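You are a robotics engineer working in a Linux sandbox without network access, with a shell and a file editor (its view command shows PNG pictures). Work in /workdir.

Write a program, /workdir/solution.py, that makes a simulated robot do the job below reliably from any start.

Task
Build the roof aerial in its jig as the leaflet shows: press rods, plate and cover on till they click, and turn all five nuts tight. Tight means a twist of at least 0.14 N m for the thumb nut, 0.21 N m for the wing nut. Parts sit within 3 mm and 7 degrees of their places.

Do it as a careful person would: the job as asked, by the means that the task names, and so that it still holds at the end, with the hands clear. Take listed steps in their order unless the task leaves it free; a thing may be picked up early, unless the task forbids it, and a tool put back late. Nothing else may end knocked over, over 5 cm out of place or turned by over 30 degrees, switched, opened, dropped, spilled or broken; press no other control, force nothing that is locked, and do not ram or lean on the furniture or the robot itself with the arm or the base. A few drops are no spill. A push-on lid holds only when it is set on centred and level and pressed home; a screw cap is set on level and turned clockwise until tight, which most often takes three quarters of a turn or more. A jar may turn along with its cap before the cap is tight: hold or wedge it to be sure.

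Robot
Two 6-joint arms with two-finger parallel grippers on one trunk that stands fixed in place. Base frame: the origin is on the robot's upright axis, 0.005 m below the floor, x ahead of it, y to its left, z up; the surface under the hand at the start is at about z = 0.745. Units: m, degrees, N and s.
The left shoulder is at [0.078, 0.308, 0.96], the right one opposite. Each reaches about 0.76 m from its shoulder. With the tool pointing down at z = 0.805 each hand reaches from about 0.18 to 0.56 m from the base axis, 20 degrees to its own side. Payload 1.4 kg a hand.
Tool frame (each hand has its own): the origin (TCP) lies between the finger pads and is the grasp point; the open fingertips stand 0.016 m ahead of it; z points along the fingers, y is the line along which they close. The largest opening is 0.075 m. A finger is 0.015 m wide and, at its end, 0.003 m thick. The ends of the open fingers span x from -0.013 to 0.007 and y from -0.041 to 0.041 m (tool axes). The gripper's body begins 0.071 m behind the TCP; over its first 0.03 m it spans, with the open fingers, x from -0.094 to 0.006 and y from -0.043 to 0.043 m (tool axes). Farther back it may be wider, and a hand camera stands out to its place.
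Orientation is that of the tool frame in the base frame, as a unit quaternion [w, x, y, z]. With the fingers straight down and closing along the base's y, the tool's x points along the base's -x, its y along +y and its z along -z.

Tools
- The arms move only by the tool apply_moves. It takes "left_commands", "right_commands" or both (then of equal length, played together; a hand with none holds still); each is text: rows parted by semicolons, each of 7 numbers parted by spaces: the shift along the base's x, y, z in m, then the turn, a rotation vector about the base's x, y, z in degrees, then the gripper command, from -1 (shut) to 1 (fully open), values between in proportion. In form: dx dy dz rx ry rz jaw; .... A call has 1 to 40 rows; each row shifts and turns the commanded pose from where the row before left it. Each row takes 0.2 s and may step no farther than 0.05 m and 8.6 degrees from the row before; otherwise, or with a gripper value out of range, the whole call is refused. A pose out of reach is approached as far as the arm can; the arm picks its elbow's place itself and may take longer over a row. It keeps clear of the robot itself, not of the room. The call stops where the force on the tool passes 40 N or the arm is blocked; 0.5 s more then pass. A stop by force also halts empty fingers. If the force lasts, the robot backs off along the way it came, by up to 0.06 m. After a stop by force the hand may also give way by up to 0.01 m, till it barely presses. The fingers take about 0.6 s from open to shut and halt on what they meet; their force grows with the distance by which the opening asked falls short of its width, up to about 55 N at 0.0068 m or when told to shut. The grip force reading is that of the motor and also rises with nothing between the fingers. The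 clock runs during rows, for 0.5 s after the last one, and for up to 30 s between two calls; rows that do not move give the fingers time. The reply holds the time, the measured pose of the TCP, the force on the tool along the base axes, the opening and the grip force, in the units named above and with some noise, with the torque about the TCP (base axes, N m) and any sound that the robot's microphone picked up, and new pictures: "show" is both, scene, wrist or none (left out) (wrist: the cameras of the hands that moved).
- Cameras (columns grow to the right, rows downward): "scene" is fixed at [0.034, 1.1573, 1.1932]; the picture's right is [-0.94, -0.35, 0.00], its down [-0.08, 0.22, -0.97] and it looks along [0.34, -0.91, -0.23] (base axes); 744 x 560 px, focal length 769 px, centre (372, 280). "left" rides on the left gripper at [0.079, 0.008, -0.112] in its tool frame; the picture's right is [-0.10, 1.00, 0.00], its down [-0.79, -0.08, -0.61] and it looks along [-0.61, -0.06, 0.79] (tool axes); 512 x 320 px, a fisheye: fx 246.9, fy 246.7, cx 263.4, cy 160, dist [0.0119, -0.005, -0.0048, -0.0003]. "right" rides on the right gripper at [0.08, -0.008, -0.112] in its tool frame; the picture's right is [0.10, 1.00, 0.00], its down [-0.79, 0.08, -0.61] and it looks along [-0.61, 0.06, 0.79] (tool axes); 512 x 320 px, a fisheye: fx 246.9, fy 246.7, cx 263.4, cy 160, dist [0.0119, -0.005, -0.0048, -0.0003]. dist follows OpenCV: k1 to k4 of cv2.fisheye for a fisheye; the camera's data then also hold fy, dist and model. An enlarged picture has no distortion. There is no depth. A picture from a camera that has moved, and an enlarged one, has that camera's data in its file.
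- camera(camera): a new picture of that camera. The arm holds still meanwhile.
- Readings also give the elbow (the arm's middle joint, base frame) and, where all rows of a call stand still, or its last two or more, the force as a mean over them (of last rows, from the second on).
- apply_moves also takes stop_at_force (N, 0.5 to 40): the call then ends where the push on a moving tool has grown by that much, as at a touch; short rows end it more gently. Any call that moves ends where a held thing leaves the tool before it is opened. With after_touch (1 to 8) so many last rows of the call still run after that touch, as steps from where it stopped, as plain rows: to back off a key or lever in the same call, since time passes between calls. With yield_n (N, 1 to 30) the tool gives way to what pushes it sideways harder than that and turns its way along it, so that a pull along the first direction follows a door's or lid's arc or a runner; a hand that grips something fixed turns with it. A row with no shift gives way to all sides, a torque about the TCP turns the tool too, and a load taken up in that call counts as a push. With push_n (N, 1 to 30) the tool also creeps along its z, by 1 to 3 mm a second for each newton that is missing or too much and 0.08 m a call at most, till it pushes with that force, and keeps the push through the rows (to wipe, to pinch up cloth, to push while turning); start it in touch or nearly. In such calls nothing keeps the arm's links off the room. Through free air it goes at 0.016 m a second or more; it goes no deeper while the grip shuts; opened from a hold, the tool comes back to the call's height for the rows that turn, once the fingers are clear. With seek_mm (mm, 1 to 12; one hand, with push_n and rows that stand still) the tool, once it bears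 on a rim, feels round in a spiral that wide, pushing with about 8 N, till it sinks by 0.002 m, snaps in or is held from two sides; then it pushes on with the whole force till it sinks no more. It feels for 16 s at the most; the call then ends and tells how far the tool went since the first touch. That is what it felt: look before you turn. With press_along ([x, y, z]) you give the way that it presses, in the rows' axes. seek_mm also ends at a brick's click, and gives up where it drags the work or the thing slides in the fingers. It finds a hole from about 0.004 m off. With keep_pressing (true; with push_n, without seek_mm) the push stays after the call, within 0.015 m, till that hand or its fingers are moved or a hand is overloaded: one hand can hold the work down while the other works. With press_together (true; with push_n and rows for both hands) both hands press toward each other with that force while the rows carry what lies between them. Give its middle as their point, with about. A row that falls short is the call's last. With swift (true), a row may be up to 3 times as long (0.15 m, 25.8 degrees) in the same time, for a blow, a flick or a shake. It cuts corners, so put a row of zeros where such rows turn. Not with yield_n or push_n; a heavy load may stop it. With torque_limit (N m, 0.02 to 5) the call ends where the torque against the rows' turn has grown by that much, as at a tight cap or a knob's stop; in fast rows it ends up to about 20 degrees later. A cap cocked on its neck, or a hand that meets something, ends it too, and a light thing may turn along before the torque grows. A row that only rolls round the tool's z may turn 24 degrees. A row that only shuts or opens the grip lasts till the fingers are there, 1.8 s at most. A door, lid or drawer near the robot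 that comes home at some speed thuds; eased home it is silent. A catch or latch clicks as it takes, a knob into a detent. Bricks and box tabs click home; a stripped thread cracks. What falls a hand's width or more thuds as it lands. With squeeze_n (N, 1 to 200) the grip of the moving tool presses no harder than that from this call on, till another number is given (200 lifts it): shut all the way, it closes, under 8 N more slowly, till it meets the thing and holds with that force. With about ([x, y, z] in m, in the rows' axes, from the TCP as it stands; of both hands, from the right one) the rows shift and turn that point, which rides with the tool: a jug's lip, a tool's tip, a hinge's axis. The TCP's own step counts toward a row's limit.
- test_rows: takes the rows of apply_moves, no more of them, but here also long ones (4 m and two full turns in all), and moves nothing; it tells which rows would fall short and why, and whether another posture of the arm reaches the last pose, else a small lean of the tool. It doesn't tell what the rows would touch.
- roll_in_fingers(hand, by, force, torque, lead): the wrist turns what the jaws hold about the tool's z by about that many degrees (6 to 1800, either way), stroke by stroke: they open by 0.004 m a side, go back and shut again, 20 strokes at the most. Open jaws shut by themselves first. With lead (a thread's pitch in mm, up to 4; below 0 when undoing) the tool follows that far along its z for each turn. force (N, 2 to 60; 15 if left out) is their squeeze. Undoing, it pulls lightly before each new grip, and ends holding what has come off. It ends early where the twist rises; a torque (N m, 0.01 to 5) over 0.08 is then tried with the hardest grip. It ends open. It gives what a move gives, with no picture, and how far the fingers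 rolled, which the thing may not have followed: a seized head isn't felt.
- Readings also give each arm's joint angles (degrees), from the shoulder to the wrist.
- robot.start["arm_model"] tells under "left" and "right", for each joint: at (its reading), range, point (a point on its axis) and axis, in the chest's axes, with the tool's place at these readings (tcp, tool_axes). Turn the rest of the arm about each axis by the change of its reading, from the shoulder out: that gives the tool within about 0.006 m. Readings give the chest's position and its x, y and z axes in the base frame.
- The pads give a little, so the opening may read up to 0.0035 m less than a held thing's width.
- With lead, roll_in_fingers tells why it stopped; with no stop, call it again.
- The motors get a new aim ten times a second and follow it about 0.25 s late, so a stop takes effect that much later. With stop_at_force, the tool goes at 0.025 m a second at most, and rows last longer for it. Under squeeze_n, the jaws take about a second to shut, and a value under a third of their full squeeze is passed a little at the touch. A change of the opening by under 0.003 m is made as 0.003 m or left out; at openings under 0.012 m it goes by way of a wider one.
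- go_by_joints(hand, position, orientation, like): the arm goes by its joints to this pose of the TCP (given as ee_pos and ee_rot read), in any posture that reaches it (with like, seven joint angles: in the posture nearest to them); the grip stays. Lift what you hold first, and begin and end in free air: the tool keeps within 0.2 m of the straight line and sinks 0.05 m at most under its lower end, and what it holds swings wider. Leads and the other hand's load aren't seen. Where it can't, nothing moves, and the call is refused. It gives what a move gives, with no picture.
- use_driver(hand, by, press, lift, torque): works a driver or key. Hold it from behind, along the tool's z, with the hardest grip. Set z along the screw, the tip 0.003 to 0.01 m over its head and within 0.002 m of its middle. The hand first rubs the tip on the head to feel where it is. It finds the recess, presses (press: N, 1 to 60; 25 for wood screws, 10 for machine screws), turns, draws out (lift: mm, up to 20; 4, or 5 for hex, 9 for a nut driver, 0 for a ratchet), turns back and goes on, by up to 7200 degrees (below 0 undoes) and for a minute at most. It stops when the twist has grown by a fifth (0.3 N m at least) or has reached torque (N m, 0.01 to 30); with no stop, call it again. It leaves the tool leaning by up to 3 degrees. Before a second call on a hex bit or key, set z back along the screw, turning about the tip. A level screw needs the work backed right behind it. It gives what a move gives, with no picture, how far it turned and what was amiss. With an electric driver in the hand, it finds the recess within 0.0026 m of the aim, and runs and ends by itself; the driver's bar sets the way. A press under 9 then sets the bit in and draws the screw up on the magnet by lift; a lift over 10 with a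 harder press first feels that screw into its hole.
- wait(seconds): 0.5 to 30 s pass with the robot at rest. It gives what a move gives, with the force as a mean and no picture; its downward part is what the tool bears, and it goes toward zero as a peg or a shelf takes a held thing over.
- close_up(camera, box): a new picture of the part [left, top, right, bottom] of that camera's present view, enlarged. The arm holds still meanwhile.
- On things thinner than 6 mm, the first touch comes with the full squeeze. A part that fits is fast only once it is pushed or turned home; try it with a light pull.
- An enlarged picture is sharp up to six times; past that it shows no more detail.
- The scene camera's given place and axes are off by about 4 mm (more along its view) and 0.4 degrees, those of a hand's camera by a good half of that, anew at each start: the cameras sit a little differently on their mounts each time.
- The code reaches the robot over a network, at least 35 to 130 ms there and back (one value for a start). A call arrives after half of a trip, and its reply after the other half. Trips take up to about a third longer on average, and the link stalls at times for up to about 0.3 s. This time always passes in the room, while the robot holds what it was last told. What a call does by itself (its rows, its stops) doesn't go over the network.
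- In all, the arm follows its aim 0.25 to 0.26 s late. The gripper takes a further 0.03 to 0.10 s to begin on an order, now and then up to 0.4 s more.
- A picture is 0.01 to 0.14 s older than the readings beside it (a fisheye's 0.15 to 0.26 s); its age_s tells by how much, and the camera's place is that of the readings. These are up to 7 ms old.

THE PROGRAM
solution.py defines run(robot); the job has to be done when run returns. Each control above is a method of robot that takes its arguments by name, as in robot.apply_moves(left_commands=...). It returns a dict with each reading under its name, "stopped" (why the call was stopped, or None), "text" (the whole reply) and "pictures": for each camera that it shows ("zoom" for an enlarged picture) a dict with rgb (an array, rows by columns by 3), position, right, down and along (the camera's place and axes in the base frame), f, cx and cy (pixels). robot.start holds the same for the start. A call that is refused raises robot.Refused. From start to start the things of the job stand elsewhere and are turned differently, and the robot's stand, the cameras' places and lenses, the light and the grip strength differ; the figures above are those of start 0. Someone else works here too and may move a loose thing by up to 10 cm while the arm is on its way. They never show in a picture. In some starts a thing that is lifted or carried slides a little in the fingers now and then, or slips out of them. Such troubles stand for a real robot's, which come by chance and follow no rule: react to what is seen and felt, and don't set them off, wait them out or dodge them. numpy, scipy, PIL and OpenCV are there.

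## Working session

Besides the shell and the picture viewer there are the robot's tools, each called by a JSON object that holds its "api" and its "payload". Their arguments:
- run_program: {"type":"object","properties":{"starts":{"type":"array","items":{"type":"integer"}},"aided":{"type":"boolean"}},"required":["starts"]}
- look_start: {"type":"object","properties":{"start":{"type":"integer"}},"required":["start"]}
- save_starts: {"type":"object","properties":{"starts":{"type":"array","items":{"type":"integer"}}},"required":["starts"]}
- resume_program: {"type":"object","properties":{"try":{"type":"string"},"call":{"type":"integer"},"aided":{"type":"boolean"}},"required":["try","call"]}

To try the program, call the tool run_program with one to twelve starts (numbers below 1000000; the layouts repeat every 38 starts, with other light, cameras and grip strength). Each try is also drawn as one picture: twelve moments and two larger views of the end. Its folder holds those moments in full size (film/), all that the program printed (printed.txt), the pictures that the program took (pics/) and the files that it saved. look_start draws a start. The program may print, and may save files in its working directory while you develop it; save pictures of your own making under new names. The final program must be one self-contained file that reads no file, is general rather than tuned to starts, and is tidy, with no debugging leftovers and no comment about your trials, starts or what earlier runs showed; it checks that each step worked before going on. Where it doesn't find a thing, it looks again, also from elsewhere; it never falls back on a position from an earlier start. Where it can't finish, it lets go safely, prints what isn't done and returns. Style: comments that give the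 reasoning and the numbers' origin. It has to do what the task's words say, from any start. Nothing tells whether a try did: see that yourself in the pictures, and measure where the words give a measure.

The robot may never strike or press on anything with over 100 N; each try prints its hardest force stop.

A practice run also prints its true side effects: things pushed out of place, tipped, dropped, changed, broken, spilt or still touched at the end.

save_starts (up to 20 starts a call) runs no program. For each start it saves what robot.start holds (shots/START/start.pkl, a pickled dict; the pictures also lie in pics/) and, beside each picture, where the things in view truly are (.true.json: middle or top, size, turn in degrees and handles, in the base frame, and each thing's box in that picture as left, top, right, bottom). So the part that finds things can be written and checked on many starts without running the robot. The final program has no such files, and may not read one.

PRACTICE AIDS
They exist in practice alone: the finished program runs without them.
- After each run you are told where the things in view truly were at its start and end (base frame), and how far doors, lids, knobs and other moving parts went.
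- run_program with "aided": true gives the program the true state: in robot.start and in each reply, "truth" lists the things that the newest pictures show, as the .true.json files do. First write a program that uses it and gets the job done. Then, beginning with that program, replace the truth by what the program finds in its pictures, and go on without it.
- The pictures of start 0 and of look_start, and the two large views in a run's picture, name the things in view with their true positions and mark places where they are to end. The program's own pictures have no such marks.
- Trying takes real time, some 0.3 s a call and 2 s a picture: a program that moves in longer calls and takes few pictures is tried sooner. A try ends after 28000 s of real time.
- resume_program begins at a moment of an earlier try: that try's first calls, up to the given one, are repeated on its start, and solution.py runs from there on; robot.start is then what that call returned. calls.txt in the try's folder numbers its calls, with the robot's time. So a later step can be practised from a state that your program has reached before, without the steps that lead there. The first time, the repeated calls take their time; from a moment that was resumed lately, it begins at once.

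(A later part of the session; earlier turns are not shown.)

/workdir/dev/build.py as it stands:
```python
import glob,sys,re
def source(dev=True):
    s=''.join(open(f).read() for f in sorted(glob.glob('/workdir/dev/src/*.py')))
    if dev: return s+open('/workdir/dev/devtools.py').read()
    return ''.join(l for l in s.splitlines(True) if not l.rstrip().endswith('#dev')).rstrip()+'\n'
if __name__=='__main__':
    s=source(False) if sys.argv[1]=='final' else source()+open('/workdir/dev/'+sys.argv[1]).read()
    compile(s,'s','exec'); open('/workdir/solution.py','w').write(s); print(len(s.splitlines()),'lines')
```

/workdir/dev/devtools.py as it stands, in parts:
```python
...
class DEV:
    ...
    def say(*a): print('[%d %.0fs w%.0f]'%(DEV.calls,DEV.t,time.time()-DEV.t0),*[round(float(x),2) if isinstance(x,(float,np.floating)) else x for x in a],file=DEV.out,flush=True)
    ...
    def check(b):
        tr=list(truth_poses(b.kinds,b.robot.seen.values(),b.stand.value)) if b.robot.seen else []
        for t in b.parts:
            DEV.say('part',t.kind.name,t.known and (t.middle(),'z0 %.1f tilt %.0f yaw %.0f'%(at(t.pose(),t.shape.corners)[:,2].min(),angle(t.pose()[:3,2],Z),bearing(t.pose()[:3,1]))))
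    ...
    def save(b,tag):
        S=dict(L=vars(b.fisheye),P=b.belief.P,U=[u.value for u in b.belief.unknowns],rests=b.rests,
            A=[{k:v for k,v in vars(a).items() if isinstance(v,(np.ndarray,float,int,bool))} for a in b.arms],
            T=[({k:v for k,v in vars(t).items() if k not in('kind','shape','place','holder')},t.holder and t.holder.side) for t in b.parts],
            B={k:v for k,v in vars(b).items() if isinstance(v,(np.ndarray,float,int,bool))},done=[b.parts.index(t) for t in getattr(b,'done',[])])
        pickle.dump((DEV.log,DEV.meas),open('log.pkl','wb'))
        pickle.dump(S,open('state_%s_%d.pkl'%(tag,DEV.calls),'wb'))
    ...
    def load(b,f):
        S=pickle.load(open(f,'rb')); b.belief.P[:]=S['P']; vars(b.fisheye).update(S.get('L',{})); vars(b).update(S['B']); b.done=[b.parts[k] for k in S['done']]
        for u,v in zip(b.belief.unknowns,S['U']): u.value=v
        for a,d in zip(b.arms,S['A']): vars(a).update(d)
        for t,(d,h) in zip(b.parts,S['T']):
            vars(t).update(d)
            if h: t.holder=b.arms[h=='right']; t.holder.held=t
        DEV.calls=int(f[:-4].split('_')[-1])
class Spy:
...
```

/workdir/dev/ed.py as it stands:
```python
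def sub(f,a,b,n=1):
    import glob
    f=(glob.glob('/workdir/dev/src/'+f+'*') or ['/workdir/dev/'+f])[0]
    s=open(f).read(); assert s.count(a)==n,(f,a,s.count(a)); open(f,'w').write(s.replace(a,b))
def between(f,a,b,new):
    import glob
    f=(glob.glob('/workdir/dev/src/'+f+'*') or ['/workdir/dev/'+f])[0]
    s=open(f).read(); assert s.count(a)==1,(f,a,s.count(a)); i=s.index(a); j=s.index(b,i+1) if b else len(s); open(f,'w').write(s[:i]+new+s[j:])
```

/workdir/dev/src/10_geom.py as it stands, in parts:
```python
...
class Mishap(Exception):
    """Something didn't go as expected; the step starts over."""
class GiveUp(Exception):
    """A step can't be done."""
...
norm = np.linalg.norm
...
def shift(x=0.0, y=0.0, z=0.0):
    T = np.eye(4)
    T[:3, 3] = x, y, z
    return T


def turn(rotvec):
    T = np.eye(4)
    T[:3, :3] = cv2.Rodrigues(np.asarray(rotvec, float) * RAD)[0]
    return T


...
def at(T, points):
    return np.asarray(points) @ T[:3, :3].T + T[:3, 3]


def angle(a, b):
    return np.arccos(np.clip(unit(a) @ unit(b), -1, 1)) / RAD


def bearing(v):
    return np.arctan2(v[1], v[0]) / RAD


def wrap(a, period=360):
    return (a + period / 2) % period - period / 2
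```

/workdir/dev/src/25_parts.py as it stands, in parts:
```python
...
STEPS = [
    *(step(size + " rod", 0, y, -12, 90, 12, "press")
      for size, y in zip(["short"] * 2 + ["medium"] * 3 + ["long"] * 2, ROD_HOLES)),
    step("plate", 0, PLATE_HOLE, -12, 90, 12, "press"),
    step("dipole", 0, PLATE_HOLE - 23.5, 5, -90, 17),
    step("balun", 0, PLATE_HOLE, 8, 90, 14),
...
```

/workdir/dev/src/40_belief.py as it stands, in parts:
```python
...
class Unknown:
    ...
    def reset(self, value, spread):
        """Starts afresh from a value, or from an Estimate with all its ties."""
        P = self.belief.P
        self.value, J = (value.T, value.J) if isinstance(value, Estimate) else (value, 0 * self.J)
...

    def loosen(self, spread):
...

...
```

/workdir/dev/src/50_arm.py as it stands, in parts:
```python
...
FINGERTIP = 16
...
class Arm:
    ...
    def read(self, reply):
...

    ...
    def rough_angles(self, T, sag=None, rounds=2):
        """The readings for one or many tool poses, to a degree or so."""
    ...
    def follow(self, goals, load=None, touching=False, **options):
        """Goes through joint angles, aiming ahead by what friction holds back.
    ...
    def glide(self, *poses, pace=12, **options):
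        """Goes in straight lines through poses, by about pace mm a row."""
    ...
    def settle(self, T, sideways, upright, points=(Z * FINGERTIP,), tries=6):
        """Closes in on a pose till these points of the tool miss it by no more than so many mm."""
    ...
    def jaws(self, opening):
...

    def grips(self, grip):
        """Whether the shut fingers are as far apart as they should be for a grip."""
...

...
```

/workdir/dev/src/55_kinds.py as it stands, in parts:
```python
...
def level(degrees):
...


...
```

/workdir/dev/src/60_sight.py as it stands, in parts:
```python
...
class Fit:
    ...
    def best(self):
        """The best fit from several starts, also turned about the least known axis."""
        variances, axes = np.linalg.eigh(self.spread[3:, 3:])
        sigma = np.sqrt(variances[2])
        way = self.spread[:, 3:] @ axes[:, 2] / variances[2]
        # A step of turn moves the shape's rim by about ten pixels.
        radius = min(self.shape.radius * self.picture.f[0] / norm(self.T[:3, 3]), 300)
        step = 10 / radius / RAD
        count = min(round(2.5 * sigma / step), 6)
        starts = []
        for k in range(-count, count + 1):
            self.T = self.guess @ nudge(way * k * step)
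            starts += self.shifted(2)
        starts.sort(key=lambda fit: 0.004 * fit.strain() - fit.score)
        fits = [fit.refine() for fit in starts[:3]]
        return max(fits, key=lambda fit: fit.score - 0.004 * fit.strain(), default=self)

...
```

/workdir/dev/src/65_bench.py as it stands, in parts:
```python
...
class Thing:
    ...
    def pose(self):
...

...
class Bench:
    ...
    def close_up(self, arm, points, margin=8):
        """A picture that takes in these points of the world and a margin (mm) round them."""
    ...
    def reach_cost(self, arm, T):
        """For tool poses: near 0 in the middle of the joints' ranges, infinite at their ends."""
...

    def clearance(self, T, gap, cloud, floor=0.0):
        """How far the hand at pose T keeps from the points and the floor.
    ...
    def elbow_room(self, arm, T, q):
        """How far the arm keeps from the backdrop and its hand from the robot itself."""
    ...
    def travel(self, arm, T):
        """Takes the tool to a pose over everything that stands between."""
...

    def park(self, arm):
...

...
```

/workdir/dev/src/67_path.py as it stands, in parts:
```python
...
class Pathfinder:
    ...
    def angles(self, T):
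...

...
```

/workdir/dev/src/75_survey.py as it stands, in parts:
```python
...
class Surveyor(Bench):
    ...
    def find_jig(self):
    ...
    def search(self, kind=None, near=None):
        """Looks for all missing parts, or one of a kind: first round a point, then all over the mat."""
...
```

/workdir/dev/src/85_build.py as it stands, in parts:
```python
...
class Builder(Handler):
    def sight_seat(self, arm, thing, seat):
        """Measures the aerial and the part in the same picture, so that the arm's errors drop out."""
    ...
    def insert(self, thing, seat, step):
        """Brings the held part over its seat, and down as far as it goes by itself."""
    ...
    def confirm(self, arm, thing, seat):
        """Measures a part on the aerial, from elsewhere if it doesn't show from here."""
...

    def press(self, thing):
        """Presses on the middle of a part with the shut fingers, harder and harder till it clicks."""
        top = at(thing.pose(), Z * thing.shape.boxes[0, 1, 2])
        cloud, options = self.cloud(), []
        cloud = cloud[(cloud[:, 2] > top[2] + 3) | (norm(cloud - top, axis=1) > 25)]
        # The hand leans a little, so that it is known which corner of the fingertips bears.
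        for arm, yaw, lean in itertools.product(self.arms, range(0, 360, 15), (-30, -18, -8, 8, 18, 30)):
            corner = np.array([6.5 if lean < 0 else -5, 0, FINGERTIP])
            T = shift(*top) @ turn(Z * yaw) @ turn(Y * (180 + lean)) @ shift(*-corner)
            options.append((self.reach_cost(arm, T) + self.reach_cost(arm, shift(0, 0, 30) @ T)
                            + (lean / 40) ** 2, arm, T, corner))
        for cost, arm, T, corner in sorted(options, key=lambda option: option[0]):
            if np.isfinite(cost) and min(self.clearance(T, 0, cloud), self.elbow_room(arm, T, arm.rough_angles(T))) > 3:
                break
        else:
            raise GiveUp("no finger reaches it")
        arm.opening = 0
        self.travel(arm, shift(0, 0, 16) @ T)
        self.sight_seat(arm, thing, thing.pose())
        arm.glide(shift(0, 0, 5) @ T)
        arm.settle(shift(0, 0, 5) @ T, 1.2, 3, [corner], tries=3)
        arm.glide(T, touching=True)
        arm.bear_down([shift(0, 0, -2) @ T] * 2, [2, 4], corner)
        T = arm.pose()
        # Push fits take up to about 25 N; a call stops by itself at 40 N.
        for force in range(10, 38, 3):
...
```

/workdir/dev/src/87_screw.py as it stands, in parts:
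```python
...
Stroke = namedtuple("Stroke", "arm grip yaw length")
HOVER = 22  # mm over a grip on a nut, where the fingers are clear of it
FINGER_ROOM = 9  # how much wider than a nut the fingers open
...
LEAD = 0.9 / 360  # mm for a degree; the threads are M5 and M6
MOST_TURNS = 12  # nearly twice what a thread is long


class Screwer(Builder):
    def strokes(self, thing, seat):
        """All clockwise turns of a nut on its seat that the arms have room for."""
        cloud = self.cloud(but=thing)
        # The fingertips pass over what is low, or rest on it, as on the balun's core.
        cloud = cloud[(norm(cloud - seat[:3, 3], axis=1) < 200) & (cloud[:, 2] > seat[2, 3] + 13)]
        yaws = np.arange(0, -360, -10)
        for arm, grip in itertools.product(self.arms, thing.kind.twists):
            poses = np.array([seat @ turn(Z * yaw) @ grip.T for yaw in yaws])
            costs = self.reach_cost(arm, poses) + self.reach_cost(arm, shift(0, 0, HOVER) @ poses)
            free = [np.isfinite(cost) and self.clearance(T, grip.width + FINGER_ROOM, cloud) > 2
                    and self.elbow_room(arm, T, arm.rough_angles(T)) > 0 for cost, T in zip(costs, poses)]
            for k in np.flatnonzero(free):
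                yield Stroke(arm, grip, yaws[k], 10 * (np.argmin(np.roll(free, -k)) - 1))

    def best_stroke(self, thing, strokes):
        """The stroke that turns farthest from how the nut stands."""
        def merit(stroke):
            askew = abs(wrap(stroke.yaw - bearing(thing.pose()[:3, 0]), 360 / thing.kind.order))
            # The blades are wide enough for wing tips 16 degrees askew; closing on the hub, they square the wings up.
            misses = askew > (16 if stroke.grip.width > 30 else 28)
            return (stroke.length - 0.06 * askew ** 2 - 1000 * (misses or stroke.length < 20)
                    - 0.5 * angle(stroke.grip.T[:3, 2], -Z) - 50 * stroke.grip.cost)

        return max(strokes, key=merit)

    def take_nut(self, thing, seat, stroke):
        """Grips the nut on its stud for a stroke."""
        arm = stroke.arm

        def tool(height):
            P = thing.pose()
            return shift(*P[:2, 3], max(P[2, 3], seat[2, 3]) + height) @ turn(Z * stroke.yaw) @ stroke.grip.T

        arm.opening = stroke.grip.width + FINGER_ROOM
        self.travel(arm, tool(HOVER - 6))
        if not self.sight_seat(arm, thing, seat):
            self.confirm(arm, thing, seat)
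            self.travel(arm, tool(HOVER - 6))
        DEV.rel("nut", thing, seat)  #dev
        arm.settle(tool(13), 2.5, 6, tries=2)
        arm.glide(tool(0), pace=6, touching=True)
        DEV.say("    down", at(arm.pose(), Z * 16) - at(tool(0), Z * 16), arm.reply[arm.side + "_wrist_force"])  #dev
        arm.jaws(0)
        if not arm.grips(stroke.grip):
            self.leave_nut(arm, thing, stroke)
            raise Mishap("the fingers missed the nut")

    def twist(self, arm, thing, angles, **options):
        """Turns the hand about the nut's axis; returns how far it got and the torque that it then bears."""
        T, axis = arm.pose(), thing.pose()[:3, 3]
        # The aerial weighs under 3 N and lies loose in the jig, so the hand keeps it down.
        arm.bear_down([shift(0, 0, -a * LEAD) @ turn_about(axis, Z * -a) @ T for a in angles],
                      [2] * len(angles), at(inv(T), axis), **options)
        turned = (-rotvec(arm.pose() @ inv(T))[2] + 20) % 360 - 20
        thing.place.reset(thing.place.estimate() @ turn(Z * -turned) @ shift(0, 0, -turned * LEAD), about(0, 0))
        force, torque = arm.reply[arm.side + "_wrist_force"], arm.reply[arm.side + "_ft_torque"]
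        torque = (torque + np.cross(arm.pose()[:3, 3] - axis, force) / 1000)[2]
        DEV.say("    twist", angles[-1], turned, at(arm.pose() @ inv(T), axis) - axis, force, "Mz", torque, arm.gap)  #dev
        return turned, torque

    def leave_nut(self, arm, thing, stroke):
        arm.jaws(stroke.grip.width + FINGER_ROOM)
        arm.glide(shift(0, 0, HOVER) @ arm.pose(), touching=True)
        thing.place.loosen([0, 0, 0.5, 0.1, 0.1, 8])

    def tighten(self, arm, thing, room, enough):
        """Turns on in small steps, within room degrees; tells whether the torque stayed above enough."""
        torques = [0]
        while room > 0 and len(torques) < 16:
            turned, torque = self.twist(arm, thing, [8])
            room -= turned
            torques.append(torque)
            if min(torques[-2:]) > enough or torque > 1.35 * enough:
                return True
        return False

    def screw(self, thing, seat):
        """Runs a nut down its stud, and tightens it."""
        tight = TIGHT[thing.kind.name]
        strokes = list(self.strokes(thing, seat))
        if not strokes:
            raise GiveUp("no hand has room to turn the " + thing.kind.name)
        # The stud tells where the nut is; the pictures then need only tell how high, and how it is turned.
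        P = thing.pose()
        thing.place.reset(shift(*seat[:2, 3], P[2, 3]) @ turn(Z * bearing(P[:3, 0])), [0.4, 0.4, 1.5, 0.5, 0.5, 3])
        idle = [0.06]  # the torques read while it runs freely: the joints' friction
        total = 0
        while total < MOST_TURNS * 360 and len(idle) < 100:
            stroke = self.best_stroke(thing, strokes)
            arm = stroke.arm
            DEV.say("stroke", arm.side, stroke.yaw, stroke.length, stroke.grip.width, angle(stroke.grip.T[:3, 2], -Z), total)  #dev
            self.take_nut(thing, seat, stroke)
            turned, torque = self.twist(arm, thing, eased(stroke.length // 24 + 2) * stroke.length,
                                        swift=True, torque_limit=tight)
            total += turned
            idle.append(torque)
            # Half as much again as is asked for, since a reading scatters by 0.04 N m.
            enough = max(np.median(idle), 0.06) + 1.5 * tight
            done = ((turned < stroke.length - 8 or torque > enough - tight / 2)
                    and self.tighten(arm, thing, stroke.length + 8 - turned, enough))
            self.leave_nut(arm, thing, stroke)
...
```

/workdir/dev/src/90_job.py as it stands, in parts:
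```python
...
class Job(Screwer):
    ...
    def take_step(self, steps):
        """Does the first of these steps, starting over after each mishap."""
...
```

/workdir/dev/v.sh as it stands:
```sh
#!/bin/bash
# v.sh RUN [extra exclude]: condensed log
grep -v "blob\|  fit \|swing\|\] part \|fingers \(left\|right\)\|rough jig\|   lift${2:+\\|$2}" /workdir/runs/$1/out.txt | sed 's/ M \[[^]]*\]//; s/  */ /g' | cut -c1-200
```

```bash
cd /workdir/dev; cat > /tmp/e1.py <<'E'
import sys; sys.path.insert(0,'/workdir/dev')
from ed import *
sub('60',"count = min(round(2.5 * sigma / step), 6)","count = min(round(2.5 * sigma / step), 30)")
between('85',"    def press(self, thing):","        arm.opening = 0\n",'''    def pointing(self, points, cloud, tips, rooms=(3,)):
        """The handiest way to bring the shut fingers to all these points, with the first room that can be had.

        tips tells, for each lean of the hand, which point of the fingertips is meant.
        Returns the arm, that point, and the tool's pose with it at the world's origin.
        """
        options = []
        for arm, yaw, (lean, tip) in itertools.product(self.arms, range(0, 360, 15), tips.items()):
            T = turn(Z * yaw) @ turn(Y * (180 + lean)) @ shift(*-tip)
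            poses = np.array([shift(*point) @ T for point in points])
            cost = max(self.reach_cost(arm, poses) + self.reach_cost(arm, shift(0, 0, 30) @ poses))
            if np.isfinite(cost):
                options.append((cost + (lean / 40) ** 2, arm, tip, T, poses))
        for room, (_, arm, tip, T, poses) in itertools.product(rooms, sorted(options, key=lambda option: option[0])):
            if all(min(self.clearance(W, 0, cloud), self.elbow_room(arm, W, arm.rough_angles(W))) > room for W in poses):
                return arm, tip, T
        raise GiveUp("no finger reaches it")

    def press(self, thing):
        """Presses on the middle of a part with the shut fingers, harder and harder till it clicks."""
        top = at(thing.pose(), Z * thing.shape.boxes[0, 1, 2])
        cloud = self.cloud()
        cloud = cloud[(cloud[:, 2] > top[2] + 3) | (norm(cloud - top, axis=1) > 25)]
        # The hand leans a little, so that it is known which corner of the fingertips bears.
        corners = {lean: np.array([6.5 if lean < 0 else -5, 0, FINGERTIP]) for lean in (-30, -18, -8, 8, 18, 30)}
        arm, corner, T = self.pointing([top], cloud, corners)
        T = shift(*top) @ T
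''')
between('87',"class Screwer(Builder):","    def twist(",'''class Screwer(Builder):
    def round_about(self, thing, seat):
        """What stands near a nut. The fingertips pass over what is low, or rest on it, as on the balun's core."""
        cloud = self.cloud(but=thing)
        return cloud[(norm(cloud - seat[:3, 3], axis=1) < 200) & (cloud[:, 2] > seat[2, 3] + 13)]

    def strokes(self, thing, seat):
        """All clockwise turns of a nut on its seat that the arms have room for."""
        cloud, yaws = self.round_about(thing, seat), np.arange(0, -360, -10)
        for arm, grip in itertools.product(self.arms, thing.kind.twists):
            poses = np.array([seat @ turn(Z * yaw) @ grip.T for yaw in yaws])
            costs = self.reach_cost(arm, poses) + self.reach_cost(arm, shift(0, 0, HOVER) @ poses)
            free = [np.isfinite(cost) and self.clearance(T, grip.width + FINGER_ROOM, cloud) > 2
                    and self.elbow_room(arm, T, arm.rough_angles(T)) > 0 for cost, T in zip(costs, poses)]
            for k in np.flatnonzero(free):
                yield Stroke(arm, grip, yaws[k], 10 * (np.argmin(np.roll(free, -k)) - 1))

    def askew(self, thing, stroke):
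        """How far the fingers would be turned from the nut's wings, as a share of what they bear.

        The blades are wide enough for wing tips 16 degrees askew; closing on the hub, they square the wings up.
        """
        turned = wrap(stroke.yaw - bearing(thing.pose()[:3, 0]), 360 / thing.kind.order)
        return abs(turned) / (16 if stroke.grip.width > 30 else 24)

    def best_stroke(self, thing, strokes):
        """The stroke that turns farthest from how the nut stands."""
        def merit(stroke):
            askew = self.askew(thing, stroke)
            return (stroke.length - 25 * askew ** 2 - 1000 * (askew > 0.8 or stroke.length < 20)
                    - 0.5 * angle(stroke.grip.T[:3, 2], -Z) - 50 * stroke.grip.cost)

        return max(strokes, key=merit)

    def take_nut(self, thing, seat, strokes):
        """Grips the nut on its stud for the best of the strokes, and returns that."""
        def tool(height):
            P = thing.pose()
            return shift(*P[:2, 3], max(P[2, 3], seat[2, 3]) + height) @ turn(Z * stroke.yaw) @ stroke.grip.T

        for _ in range(5):
            stroke = self.best_stroke(thing, strokes)
            arm = stroke.arm
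            DEV.say("stroke", arm.side, stroke.yaw, stroke.length, stroke.grip.width, angle(stroke.grip.T[:3, 2], -Z))  #dev
            arm.opening = stroke.grip.width + FINGER_ROOM
            self.travel(arm, tool(HOVER - 6))
            if not self.sight_seat(arm, thing, seat):
                self.confirm(arm, thing, seat)
                arm.opening = stroke.grip.width + FINGER_ROOM
                self.travel(arm, tool(HOVER - 6))
            DEV.rel("nut", thing, seat)  #dev
            if self.askew(thing, stroke) < 1.1:
                break
        arm.settle(tool(13), 2.5, 6, tries=2)
        arm.glide(tool(0), pace=6, touching=True)
        DEV.say("    down", at(arm.pose(), Z * 16) - at(tool(0), Z * 16), arm.reply[arm.side + "_wrist_force"])  #dev
        arm.jaws(0)
        if not arm.grips(stroke.grip):
            self.leave_nut(arm, thing, stroke)
            thing.place.loosen(ANY_YAW)
            raise Mishap("the fingers missed the nut")
        return stroke

    def spin(self, thing, seat):
        """Runs a wing nut down by pushing a wing round with the shut fingers.

        The arm is so soft that this can at most make it snug.
        """
        def place(yaw, height):
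            # The wings' tops lie 11 to 16 mm from the axis, and 8 mm over the stud's end.
            return seat[:3, 3] + 13 * level(yaw) + Z * (13 + max(height, 0))

        tips = dict.fromkeys((-30, -20, -10, -3, 8), np.array([0.7, 0, FINGERTIP]))
        arm, tip, T = self.pointing([place(yaw, 0) for yaw in range(0, 360, 45)],
                                    self.round_about(thing, seat), tips, (9, 5, 2))
        arm.opening = 0
        self.travel(arm, shift(*place(bearing(thing.pose()[:3, 1]), 22)) @ T)
        self.sight_seat(arm, thing, seat)
        DEV.rel("spin", thing, seat)  #dev
        DEV.say("    ", arm.side, T[:3, 0], T[:3, 2])  #dev
        yaw, height = bearing(thing.pose()[:3, 1]), (thing.pose() - seat)[2, 3]
        arm.glide(*(shift(*place(yaw, height + above)) @ T for above in (10, 0)), pace=7)
        for first in np.arange(0, height / LEAD + 360, 120):
            places = [place(yaw - a, height - a * LEAD) for a in first + np.arange(20, 121, 20)]
            arm.follow([arm.angles(shift(*p) @ T) for p in places], touching=True)
            DEV.say("    spun", first, at(turn(Z * (first + 120 - yaw)), at(arm.pose(), tip) - places[-1]), arm.reply[arm.side + "_wrist_force"])  #dev
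            if first % 360 == 0: self.close_up(arm, [seat[:3, 3] + Z * 10], 30)  #dev
            if arm.adrift or norm(at(arm.pose(), tip) - places[-1]) > 9:
                break
        arm.glide(shift(0, 0, HOVER) @ arm.pose(), touching=True)
        thing.place.reset(shift(0, 0, max(height - first * LEAD, 0)) @ seat @ turn(Z * (yaw - first - 140)), ANY_YAW)
        self.confirm(arm, thing, seat)

''')
sub('87','''            stroke = self.best_stroke(thing, strokes)
            arm = stroke.arm
            DEV.say("stroke", arm.side, stroke.yaw, stroke.length, stroke.grip.width, angle(stroke.grip.T[:3, 2], -Z), total)  #dev
            self.take_nut(thing, seat, stroke)
''','''            # The first stroke has started the thread.
            if thing.kind.order == 2 and 1 < len(idle) < 5 and (thing.pose() - seat)[2, 3] > 1.8:
                self.spin(thing, seat)
            stroke = self.take_nut(thing, seat, strokes)
            arm = stroke.arm
''')
sub('87',"MOST_TURNS = 12  # nearly twice what a thread is long\n","MOST_TURNS = 12  # nearly twice what a thread is long\nANY_YAW = [0.3, 0.3, 1, 0.3, 0.3, 36]  # a spread that takes in every turn of a wing nut\n")
E
python /tmp/e1.py; cat > r10.py <<'E'
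def run(robot):
    DEV.out=open('out.txt','w')
    import traceback,glob
    b=Job(Spy(robot)); s=int(os.getcwd().split('start')[-1])
    C=eval(open('/workdir/dev/conf').read())
    try:
        if robot.start['time_s']>1:
            DEV.load(b,glob.glob('/workdir/runs/'+C['state'])[0])
            for a in b.arms: a.read(robot.start)
        else:
            b.find_jig(); b.search(); DEV.check(b); DEV.save(b,'s')
        steps=[STEPS[k] for k in C['steps'][s]]
        for k in range(sum(t.fitted for t in b.parts),len(steps)):
            DEV.say('STEP',k,steps[k].kind); DEV.limit=time.time()+C.get('limit',1500)
            b.take_step(steps[k:])
            DEV.save(b,'k%d'%k)
        for a in b.arms: b.park(a)
        DEV.say('FINISHED')
    except Exception: DEV.say(traceback.format_exc()); DEV.save(b,'x')
E
echo "dict(steps={10:[13,14,15],3:[16,17,18]},limit=700)" > conf; python build.py r10.py; sleep 240; cat /tmp/a.txt /tmp/b.txt
```

```text
2526 lines
START 0 [ 486. -135.] 60s moves 31  []
     ba:l42/42>!(-135,82)@0 sh:l35/35>!(-118,421) sh:l40/38>(-105,412) th:r0/0>(-95,-98)@2 me:l10/68>(-115,432) th:r10/10>!(-85,-258)@5 co:r0/0>(-125,-198)@5 wi:r24/44>!(-135,182)@6 wi:r23/23>!(-140,-270)@7 wi:r12/12>(-137,-393)@7 wi:r28/40>(-65,-408) wi:r28/40>(-145,-398)
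START 1 [468. -62.] 45s moves 28  []
     sh:l15/15>(-84,-4) sh:l40/38>(-115,92) th:l30/30>(-145,42)@3 th:r0/0>(-95,-248)@5 wi:r28/40>(-135,122)@6 wi:r12/12>(-145,-269)@6 wi:r4/4>!(-50,-286)@7 wi:r28/40>(-145,-398) wi:r28/40>(-95,-258)
START 2 [472. -44.] 30s moves 30  []
     pl:l0/0>(-135,132)@0 sh:l50/50>(-96,-31) sh:r10/68>(-55,182) th:l30/30>(-145,-178)@3 th:r0/0>(-75,-228)@4 wi:r2/2>(-65,-287)@7 wi:l22/22>(-110,430)@7 wi:r2/2>(-140,-256)@7 wi:r18/50>(-65,-408) wi:l18/50>(-135,42) wi:r18/50>(-85,-228)
START 3 [386.  65.] 31s moves 27  []
     th:l10/10>(25,432)@2 co:l0/0>(-65,442)@4 th:l0/0>(55,352)@5 wi:r18/18>(-90,-220)@6 lo:l40/38>(95,322) wi:r25/45>!(75,-408)@7 wi:r28/40>(-145,-158)@7 wi:r28/40>(75,-268)
START 4 [ 364. -112.] 25s moves 27  []
     pl:r19/19>!(125,-18)@0 th:r0/0>(-135,162)@3 th:r0/0>(115,-138)@5 wi:l18/50>(-125,232)@6 lo:l0/0>(75,339) lo:l40/38>(75,352) wi:r38/30>(115,-288)@7 wi:r38/30>(65,-138)@7
START 5 [ 385. -105.] 34s moves 29  []
     co:r10/10>(-135,132)@2 th:r0/0>(75,-118)@5 wi:r28/28>(-75,-219)@5 lo:l30/30>(-12,393) lo:l10/68>(45,392) wi:r2/2>(55,-417)@7 wi:r22/22>(135,73)@7 wi:r28/40>(55,-408) wi:r28/40>(75,-188) wi:l28/40>(-135,72)
START 6 [529. -79.] 69s moves 28 BAD [(12, 'cover', array([130.,  68.,  15.]), 'no grip'), (19, 'wing nut', array([ 32., -98.,   7.]), 'no grip')]
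     me:r40/38>(-125,72) th:r0/0>(-135,-258)@3 me:l22/10>(-18,443) me:l40/38>(-125,72) me:l40/40>!(-104,68) me:l40/38>(-125,72) wi:r28/40>(-145,-198)@5 lo:l18/69>(-95,-28) wi:r28/40>(-145,22)@8 ba:l30/30>(-135,92) st:r38/38>(-105,-248)@13
START 7 [359.  68.] 52s moves 30  []
     pl:l10/10>!(-105,-8)@0 co:l8/8>(115,322)@2 th:l0/0>(45,392)@3 me:l10/68>(105,392) me:l20/58>(125,82) wi:l28/40>(115,412)@6 lo:l40/38>(45,432) wi:r2/2>(65,-297)@7 wi:r4/4>!(-85,-219)@7 wi:r18/50>(55,-408) wi:r28/40>(55,-408)
START 10 [414. -84.] 39s moves 30  []
     th:r0/0>(-135,72)@4 th:r0/0>(-145,142)@4 co:r20/20>(65,-248)@4 me:l25/48>(-45,432) wi:r2/2>(-110,24)@5 wi:r22/22>(-75,-267)@6 lo:l19/38>(-55,-28) wi:r2/2>(-150,-406)@7 wi:r28/40>(65,-268) wi:r18/50>(-125,232) wi:r18/50>(-85,-258)
START 11 [398.  -4.] 54s moves 31  []
     pl:l0/0>(-105,-68)@0 me:l35/38>(-55,422) co:l0/0>(-5,362)@4 me:l15/15>(-58,401) me:l40/38>(-55,422) th:r20/20>(-135,72)@6 wi:l28/40>(-135,202)@6 lo:l0/0>(112,341) lo:l40/38>(-15,422) wi:r28/40>(75,-408)@7 wi:r2/2>(-80,-246)@8 wi:r48/20>(75,-268)
START 12 [433.  84.] 45s moves 30  []
     pl:l0/0>(-135,102)@0 sh:l0/0>(-76,98) sh:l20/58>(-55,2) th:l0/0>(-35,432)@4 wi:l2/2>(-100,424)@5 lo:l20/58>(-45,-108) wi:l2/2>(-45,353)@7 wi:r16/16>!(-75,-259)@7 wi:l28/40>(-125,-208) wi:l28/40>(-125,-208) wi:r28/40>(-65,-408)
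START 13 [406. -83.] 54s moves 31  []
     sh:l21/48>(45,442) th:r0/0>(-145,42)@3 co:r0/0>(65,-248)@4 me:l10/68>(85,392) lo:l20/20>(65,349) lo:l40/38>(5,362) wi:r8/8>(-85,-249)@7 wi:l12/12>(15,423)@7 wi:r12/12>(-135,121)@7 wi:l28/40>(-135,122)@7 wi:l28/40>(-135,52) wi:r28/40>(-135,192)
START 14 [378.  81.] 18s moves 27  []
     sh:l20/58>(65,322) co:l0/0>(-25,432)@3 th:l0/0>(-135,-108)@4 wi:l48/20>(-65,-228)@6 wi:l28/40>(135,332)@6 lo:l15/50>(-45,-98) wi:l38/30>(75,422)@7 re:r0/0>(35,-427)
START 15 [509.  24.] 44s moves 32  []
     sh:l20/20>(-105,-25) sh:r40/38>(-145,-18) sh:l44/44>!(-158,-198) sh:r10/68>(-75,162) th:l20/20>(-65,442)@2 co:l0/0>(-135,72)@2 th:l0/0>(-55,332)@4 me:l20/58>(-65,92) wi:r32/32>(-130,-210)@6 wi:r18/50>(-135,-278)@7 wi:r32/32>(-153,-153)@7 wi:r18/50>(-65,-408)@7 wi:r28/40>(-125,-208)
START 16 [406. -32.] 33s moves 28  []
     sh:l20/20>(-78,123) sh:r40/38>(-55,-8) co:l10/10>(-135,82)@2 th:r0/0>(-65,-98)@3 th:l0/0>(65,342)@3 wi:r28/40>(-145,-158)@7 wi:r28/40>(-145,-398)@7 wi:r22/22>(-85,-267)@7 wi:r18/50>(75,-198)
START 17 [389. -95.] 52s moves 30  []
     th:l10/10>(-135,112)@3 me:l40/38>(55,442) co:r0/0>(85,-118)@4 me:l20/58>(-25,442) wi:l2/2>(65,343)@6 lo:l10/68>(65,412) wi:r22/22>(-85,-267)@7 wi:r28/40>(65,-408)@7 wi:r22/22>(-85,-249)@8 wi:l28/40>(-135,52) wi:r28/40>(-125,192)
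```

{"api": "run_program", "payload": {"starts": [10,3], "aided": true}}

```text
start 10: the program ran to its end; ended at 627 s after 555 calls; force stops 0; side effects: ae boom was pushed out of place; ae mat is still touched; picture: runs/038_start10/film.png
truly, at the start (base frame, m): dipole loop middle [0.436, -0.426, 0.775], turned -87.0 degrees; balun board middle [0.535, 0.163, 0.776], turned 3.0 degrees; reflector grid middle [0.44, -0.505, 0.817], turned 93.0 degrees; nylon washer middle [0.344, -0.244, 0.771], turned -87.0 degrees; mast saddle middle [0.636, -0.374, 0.766], turned -107.0 degrees; mast strap middle [0.57, -0.291, 0.778], turned -87.0 degrees; short director rod middle [0.305, 0.325, 0.772], turned -87.0 degrees; short director rod middle [0.479, 0.26, 0.772], turned -87.0 degrees; medium director rod middle [0.309, 0.249, 0.772], turned -87.0 degrees; medium director rod middle [0.477, 0.298, 0.772], turned -87.0 degrees; medium director rod middle [0.254, 0.413, 0.758], turned 66.0 degrees; long director rod middle [0.307, 0.287, 0.772], turned -87.0 degrees; long director rod middle [0.457, 0.419, 0.761], turned 93.0 degrees; terminal plate middle [0.29, 0.13, 0.776], turned 51.0 degrees; thumb nut middle [0.356, -0.072, 0.767], turned 95.0 degrees; thumb nut middle [0.318, -0.086, 0.767], turned -138.0 degrees
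truly, at the end (base frame, m): dipole loop middle [0.436, -0.426, 0.775], turned -87.0 degrees; balun board middle [0.535, 0.163, 0.776], turned 3.0 degrees; reflector grid middle [0.398, -0.233, 0.864], turned -90.0 degrees; nylon washer middle [0.398, -0.255, 0.826], turned -137.0 degrees; mast saddle middle [0.636, -0.374, 0.766], turned -107.0 degrees; mast strap middle [0.57, -0.291, 0.778], turned -87.0 degrees; short director rod middle [0.305, 0.325, 0.772], turned -87.0 degrees; short director rod middle [0.479, 0.26, 0.772], turned -87.0 degrees; medium director rod middle [0.309, 0.249, 0.772], turned -87.0 degrees; medium director rod middle [0.477, 0.298, 0.772], turned -87.0 degrees; medium director rod middle [0.254, 0.413, 0.758], turned 66.0 degrees; long director rod middle [0.307, 0.287, 0.772], turned -87.0 degrees; long director rod middle [0.457, 0.42, 0.761], turned 93.0 degrees; terminal plate middle [0.29, 0.13, 0.776], turned 51.0 degrees; thumb nut middle [0.356, -0.072, 0.767], turned 95.0 degrees; thumb nut middle [0.318, -0.086, 0.767], turned -138.0 degrees
At the wing nut: it isn't on the aerial.
At the wing nut: it has shifted in the fingers.
At the wing nut: it has shifted in the fingers.

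start 3: the program ran to its end; ended at 382 s after 277 calls; force stops 0; side effects: none; picture: runs/038_start3/film.png
truly, at the start (base frame, m): dipole loop middle [0.385, -0.278, 0.777], turned -90.0 degrees; balun board middle [0.522, 0.304, 0.778], turned 0.0 degrees; reflector grid middle [0.384, -0.357, 0.819], turned 90.0 degrees; nylon washer middle [0.306, -0.09, 0.773], turned -90.0 degrees; mast saddle middle [0.465, -0.151, 0.768], turned -90.0 degrees; mast strap middle [0.527, -0.151, 0.78], turned -90.0 degrees; short director rod middle [0.303, 0.481, 0.774], turned -90.0 degrees; short director rod middle [0.473, 0.404, 0.774], turned -90.0 degrees; medium director rod middle [0.303, 0.405, 0.774], turned -90.0 degrees; medium director rod middle [0.473, 0.442, 0.774], turned -90.0 degrees; medium director rod middle [0.303, 0.519, 0.774], turned -90.0 degrees; long director rod middle [0.303, 0.443, 0.774], turned -90.0 degrees; long director rod middle [0.486, 0.536, 0.769], turned -98.0 degrees; terminal plate middle [0.263, 0.264, 0.778], turned 166.0 degrees; thumb nut middle [0.347, 0.137, 0.769], turned 29.0 degrees; thumb nut middle [0.49, 0.063, 0.769], turned -115.0 degrees
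truly, at the end (base frame, m): dipole loop middle [0.385, -0.278, 0.777], turned -90.0 degrees; balun board middle [0.522, 0.304, 0.778], turned 0.0 degrees; reflector grid middle [0.384, -0.357, 0.819], turned 90.0 degrees; nylon washer middle [0.306, -0.09, 0.773], turned -90.0 degrees; mast saddle middle [0.385, -0.164, 0.814], turned -90.0 degrees; mast strap middle [0.386, -0.165, 0.83], turned 90.0 degrees; short director rod middle [0.303, 0.481, 0.774], turned -90.0 degrees; short director rod middle [0.473, 0.404, 0.774], turned -90.0 degrees; medium director rod middle [0.303, 0.405, 0.774], turned -90.0 degrees; medium director rod middle [0.473, 0.442, 0.774], turned -90.0 degrees; medium director rod middle [0.303, 0.519, 0.774], turned -90.0 degrees; long director rod middle [0.303, 0.443, 0.774], turned -90.0 degrees; long director rod middle [0.486, 0.536, 0.769], turned -98.0 degrees; terminal plate middle [0.263, 0.264, 0.778], turned 166.0 degrees; thumb nut middle [0.347, 0.137, 0.769], turned 29.0 degrees; thumb nut middle [0.49, 0.063, 0.769], turned -115.0 degrees
```

```bash
cd /workdir/dev; ./v.sh 038_start10 "settle" | tail -n +8 | head -150
```

```text
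[91 112s w170] plan wing nut NONE [-153.2 -110.5 6.6 -85.6 21.9 -23. ]
[91 112s w170] plan wing nut 3.67 right via [-153.2 -110.5 6.6] -> [-135. 152. 2.3] up 88 20 w 32.6 tip [ 0. 3.5 12. ] lean 28 40
[97 125s w186] gap 31.9 32.6 50.1
[107 137s w203] plan wing nut 1.04 right final [-134.5 150.8 0. ] -> [ 0. -142.1 62. ] up 0 0 w 32.6 tip [ 0. 0. 10.] lean 0 0
[107 137s w204] plan wing nut NONE [ -10.9 -105.9 6.8 -76.3 -53. 54.6]
[107 137s w204] plan wing nut 4.33 left via [ -10.9 -105.9 6.8] -> [-45. 132. 2.3] up 88 20 w 32.6 tip [ 0. 1.3 12.5] lean 48 20
[118 161s w229] gap 31.9 32.6 49.7
[129 174s w252] plan wing nut 1.2 right final [-45.4 131.2 0. ] -> [ 0. -142.1 62. ] up 0 0 w 13.4 tip [0. 0. 2.5] lean 0 0
[129 174s w252] plan reflector 1.5 right final [ -0.6 -420.8 3.3] -> [ 0. -119.9 36.5] up 0 0 w 27.8 tip [3.3 0. 9.5] lean 10 10
[137 187s w262] gap 26.8 27.8 50.3
[143 195s w274] seen [-1.5 -2.3 21.9 -0.8 0.7 -0.5] F [-2.1, 0.0, 0.3] gap 26.8
[149 202s w283] sink 14 [-0.7 -1.5 11.3 -0.5 0.2 -0.1] F [1.2, 1.1, 0.4] gap 26.8
[150 204s w288] sink 1 [-0.3 -1.5 1.2 -0.5 0.4 -0.2] F [-0.4, 1.1, 2.7] gap 26.8
[153 207s w294] end [-0.4 -1.4 0.6 -0. 0.3 0. ]
[153 207s w294] DONE reflector [1.4 0.6 0.3]
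[153 207s w294] STEP 1 washer
[153 207s w294] plan washer 1.77 right final [ -79.5 -154.3 9.3] -> [ 0. -142.1 52. ] up 0 0 w 23.2 tip [0. 0. 0.8] lean 0 0
[160 218s w302] gap 21.8 23.2 50.3
[166 224s w313] seen [ 1.5 0.5 19.6 0.1 0.2 -0.2] F [-1.6, -0.4, -0.3] gap 21.8
[172 231s w324] sink 10 [-0.4 -0.1 8.5 -0. 0.2 -0.1] F [-2.3, -0.8, 0.1] gap 21.8
[173 233s w327] sink 1 [-0.4 -0.9 1.1 -0.3 0.2 -0.1] F [0.0, 0.6, 0.6] gap 21.8
[176 236s w331] end [-0.5 -0.8 0.4 -0.3 -0.1 -0.2]
[176 236s w331] DONE washer [1. 0.4 0.3]
[176 236s w331] STEP 2 wing nut
[176 236s w333] plan wing nut 6.04 left via [-150. 0.6 10.4] -> [ 75. 161.5 6.7] up 118 88 w 32.6 tip [ 0. -1.9 14.7] lean 8 22
[176 236s w333] plan wing nut 1.04 right final [-134.8 151.1 0. ] -> [ 0. -142.1 62. ] up 0 0 w 32.6 tip [ 0. 0. 10.] lean 0 0
[176 236s w333] plan wing nut 1.2 right final [-45.4 131.2 0. ] -> [ 0. -142.1 62. ] up 0 0 w 13.4 tip [0. 0. 2.5] lean 0 0
[186 254s w346] gap 31.9 32.6 50.3
[192 263s w358] seen [ 0. -0.4 16.8 -0.4 -0.1 0.1] F [0.7, 0.4, -0.7] gap 31.9
[198 271s w370] sink 6 [ 0. -0.6 12.3 -0.1 -0. 0.1] F [0.3, 0.2, 4.9] gap 31.9
[201 273s w375] seen [ 0.1 -0.7 14.7 -0.1 0.1 -0. ] F [-2.0, -0.3, -0.4] gap 31.9
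[206 279s w389] sink 6 [ 0.2 -0.3 7.9 0. 0.1 0. ] F [1.2, -0.4, 4.5] gap 31.9
[209 282s w394] end [-0.3 0. 7.1 -0.4 -0.2 -0. ]
[209 282s w395] stroke right -350 60 32.6 40.0
[211 288s w399] nut [ -0. -0.2 5.3 -0.1 0.3 -165.7]
[213 291s w401] down [-2.6 0.3 0.1] [2.4, -0.1, -0.1]
[215 293s w411] twist 60.0 59.84 [-0.8 -0.7 -1.4] [2.8, 0.3, 1.6] Mz 0.06 31.9
[221 301s w421] spin [ -0.1 -0.4 5.4 0.2 -0.1 135.5]
[221 301s w421] right [-0.3 1. 0.1] [-0. 0.1 -1. ]
[223 304s w426] spun 0.0 [-2.5 7.6 0.6] [-2.4, -1.6, 1.2]
[225 306s w436] spun 120.0 [-10.9 -2.1 0.3] [-0.1, 0.0, 1.2]
[227 308s w443] end [ -0.4 0.1 6.8 -0.5 0.5 -66. ]
[227 308s w443] stroke right -80 80 13.4 40.0
[229 312s w448] nut [ -0.3 -0.3 5.3 -0.5 0.5 -66.3]
[230 314s w449] down [ 0.3 -0.6 0.1] [0.6, 0.1, -0.2]
[232 316s w460] twist 80.0 79.56 [-0.6 -0.1 -1.3] [-0.8, 0.5, 2.8] Mz 0.06 12.8
[235 322s w477] !! apply_moves ['heard: thud', 'stopped in row 9 (right hand): the held thing left the tool; the commanded pose is now the measured one']
[238 324s w482] spin [ -0.3 -0.3 5.1 -0.8 0.1 -145.9]
[238 324s w482] right [-0.3 1. 0.1] [-0. 0.1 -1. ]
[240 328s w488] spun 0.0 [-3.9 2. 1.5] [4.5, -0.8, -1.0]
[242 330s w497] spun 120.0 [-3.1 3.4 -0.5] [-4.3, 1.0, -0.4]
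[243 332s w502] spun 240.0 [0.1 0.4 0. ] [3.8, 0.6, -1.1]
[244 334s w507] spun 360.0 [-4.4 2.5 1.5] [3.4, -0.1, -0.3]
[246 336s w515] spun 480.0 [-2.2 3.7 -0.9] [-4.0, -1.7, -0.7]
[247 337s w519] spun 600.0 [ 0.4 -2.1 -1.7] [3.0, 0.7, 0.2]
[248 339s w524] spun 720.0 [-3.4 2.3 0.2] [2.6, -0.7, -0.2]
[250 341s w532] spun 840.0 [-2.4 4.1 -1.1] [0.7, 0.1, -0.3]
[251 343s w537] spun 960.0 [ 0.5 -0.3 1.4] [2.4, 0.1, -0.2]
[252 344s w541] spun 1080.0 [-2.9 0.3 0.2] [3.4, -0.9, -0.3]
[254 346s w549] spun 1200.0 [-1.5 2.6 -1.6] [-2.6, 0.1, 0.3]
[255 348s w553] spun 1320.0 [-0.6 -0.6 -1.5] [0.0, 0.8, -0.1]
[256 350s w557] spun 1440.0 [-2.7 0.6 -0.3] [2.2, -0.6, -0.2]
[258 352s w561] spun 1560.0 [-1.3 -0.4 -0.6] [-1.3, 0.9, 0.1]
[259 354s w563] spun 1680.0 [-0.1 -0.5 -1. ] [2.8, 1.1, -0.1]
[260 355s w566] spun 1800.0 [-2.2 0.4 -0.5] [1.9, 0.1, 0.6]
[262 357s w571] spun 1920.0 [ 0.1 -0.3 -0.7] [1.0, -0.2, 0.3]
[263 359s w573] spun 2040.0 [-0.5 0.8 -1.5] [2.0, 0.0, -1.3]
[264 361s w576] spun 2160.0 [-1.3 0.4 0.8] [2.5, -0.7, 0.0]
[266 363s w580] spun 2280.0 [-0.8 -0.1 -0.9] [-2.1, 1.4, -0.7]
[274 379s w598] MISHAP it isn't on the aerial
[488 516s w823] plan wing nut 5.96 left via [-150. -0.1 10.4] -> [125. 432.5 6.7] up 118 88 w 32.6 tip [ 0. -1.9 14.7] lean 8 22
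[488 516s w823] plan wing nut 1.2 right final [-45. 130.6 0. ] -> [ 0. -142.1 62. ] up 0 0 w 13.4 tip [0. 0. 2.5] lean 0 0
[494 530s w832] gap 12.2 13.4 49.3
[500 539s w853] MISHAP it has shifted in the fingers
[509 554s w885] plan wing nut 6.01 left via [-150.2 -0.1 10.4] -> [125. 432.5 6.7] up 118 88 w 32.6 tip [ 0. -1.9 14.7] lean 8 22
[509 554s w885] plan wing nut 1.05 right final [-133.8 152.4 0. ] -> [ 0. -142.1 62. ] up 0 0 w 32.6 tip [ 0. 0. 10.] lean 0 0
[514 562s w891] gap 31.9 32.6 49.9
[520 570s w903] MISHAP it has shifted in the fingers
[529 586s w971] plan wing nut 5.96 left via [-150.2 -0. 10.4] -> [125. 432.5 6.7] up 118 88 w 32.6 tip [ 0. -1.9 14.7] lean 8 22
[529 586s w973] plan wing nut 6.37 right via [ -64.5 -229.6 10.3] -> [70.3 93.8 6.7] up 118 88 w 32.6 tip [ 0. -1.7 15. ] lean 2 32
[541 607s w1005] gap 31.9 32.6 50.0
[550 620s w1022] plan wing nut 3.89 left via [122.5 431.9 6.7] -> [-135. 152. 2.3] up 88 20 w 32.6 tip [ 0. -3.5 12. ] lean 28 40
[555 627s w1032] Traceback (most recent call last):
 File "solution.py", line 2522, in run
 b.take_step(steps[k:])
 ~~~~~~~~~~~^^^^^^^^^^^
 File "solution.py", line 2412, in take_step
 return self.do_step(step)
 ~~~~~~~~~~~~^^^^^^
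 File "solution.py", line 2373, in do_step
 thing, seat = self.fetch(step)
 ~~~~~~~~~~^^^^^^
 File "solution.py", line 2359, in fetch
 self.pick(thing, move)
 ~~~~~~~~~^^^^^^^^^^^^^
 File "solution.py", line 1944, in pick
 ~~~~~~~~~~^^^^^^^^^^^^^^^^^^^^^^
 self.glide(T)
 ~~~~~~~~~~^^^
 File "solution.py", line 868, in glide
 return self.follow(goals + goals[-1:], **options)
 ~~~~~~~~~~~^^^^^^^^^^^^^^^^^^^^^^^^^^^^^^^
 File "solution.py", line 851, in follow
 done = self.send(aims, **options)
 File "solution.py", line 810, in send
 if not self.take(self.robot.apply_moves(**commands, **options)):
 ~~~~~~~~~~~~~~~~~~~~~~^^^^^^^^^^^^^^^^^^^^^^^
 File "solution.py", line 2486, in f
 if time.time()>DEV.limit or os.path.exists('/workdir/STOP'): raise RuntimeError('time limit')
 ^^^^^^^^^^^^^^^^^^^^^^^^^^^^^^^^
RuntimeError: time limit
```

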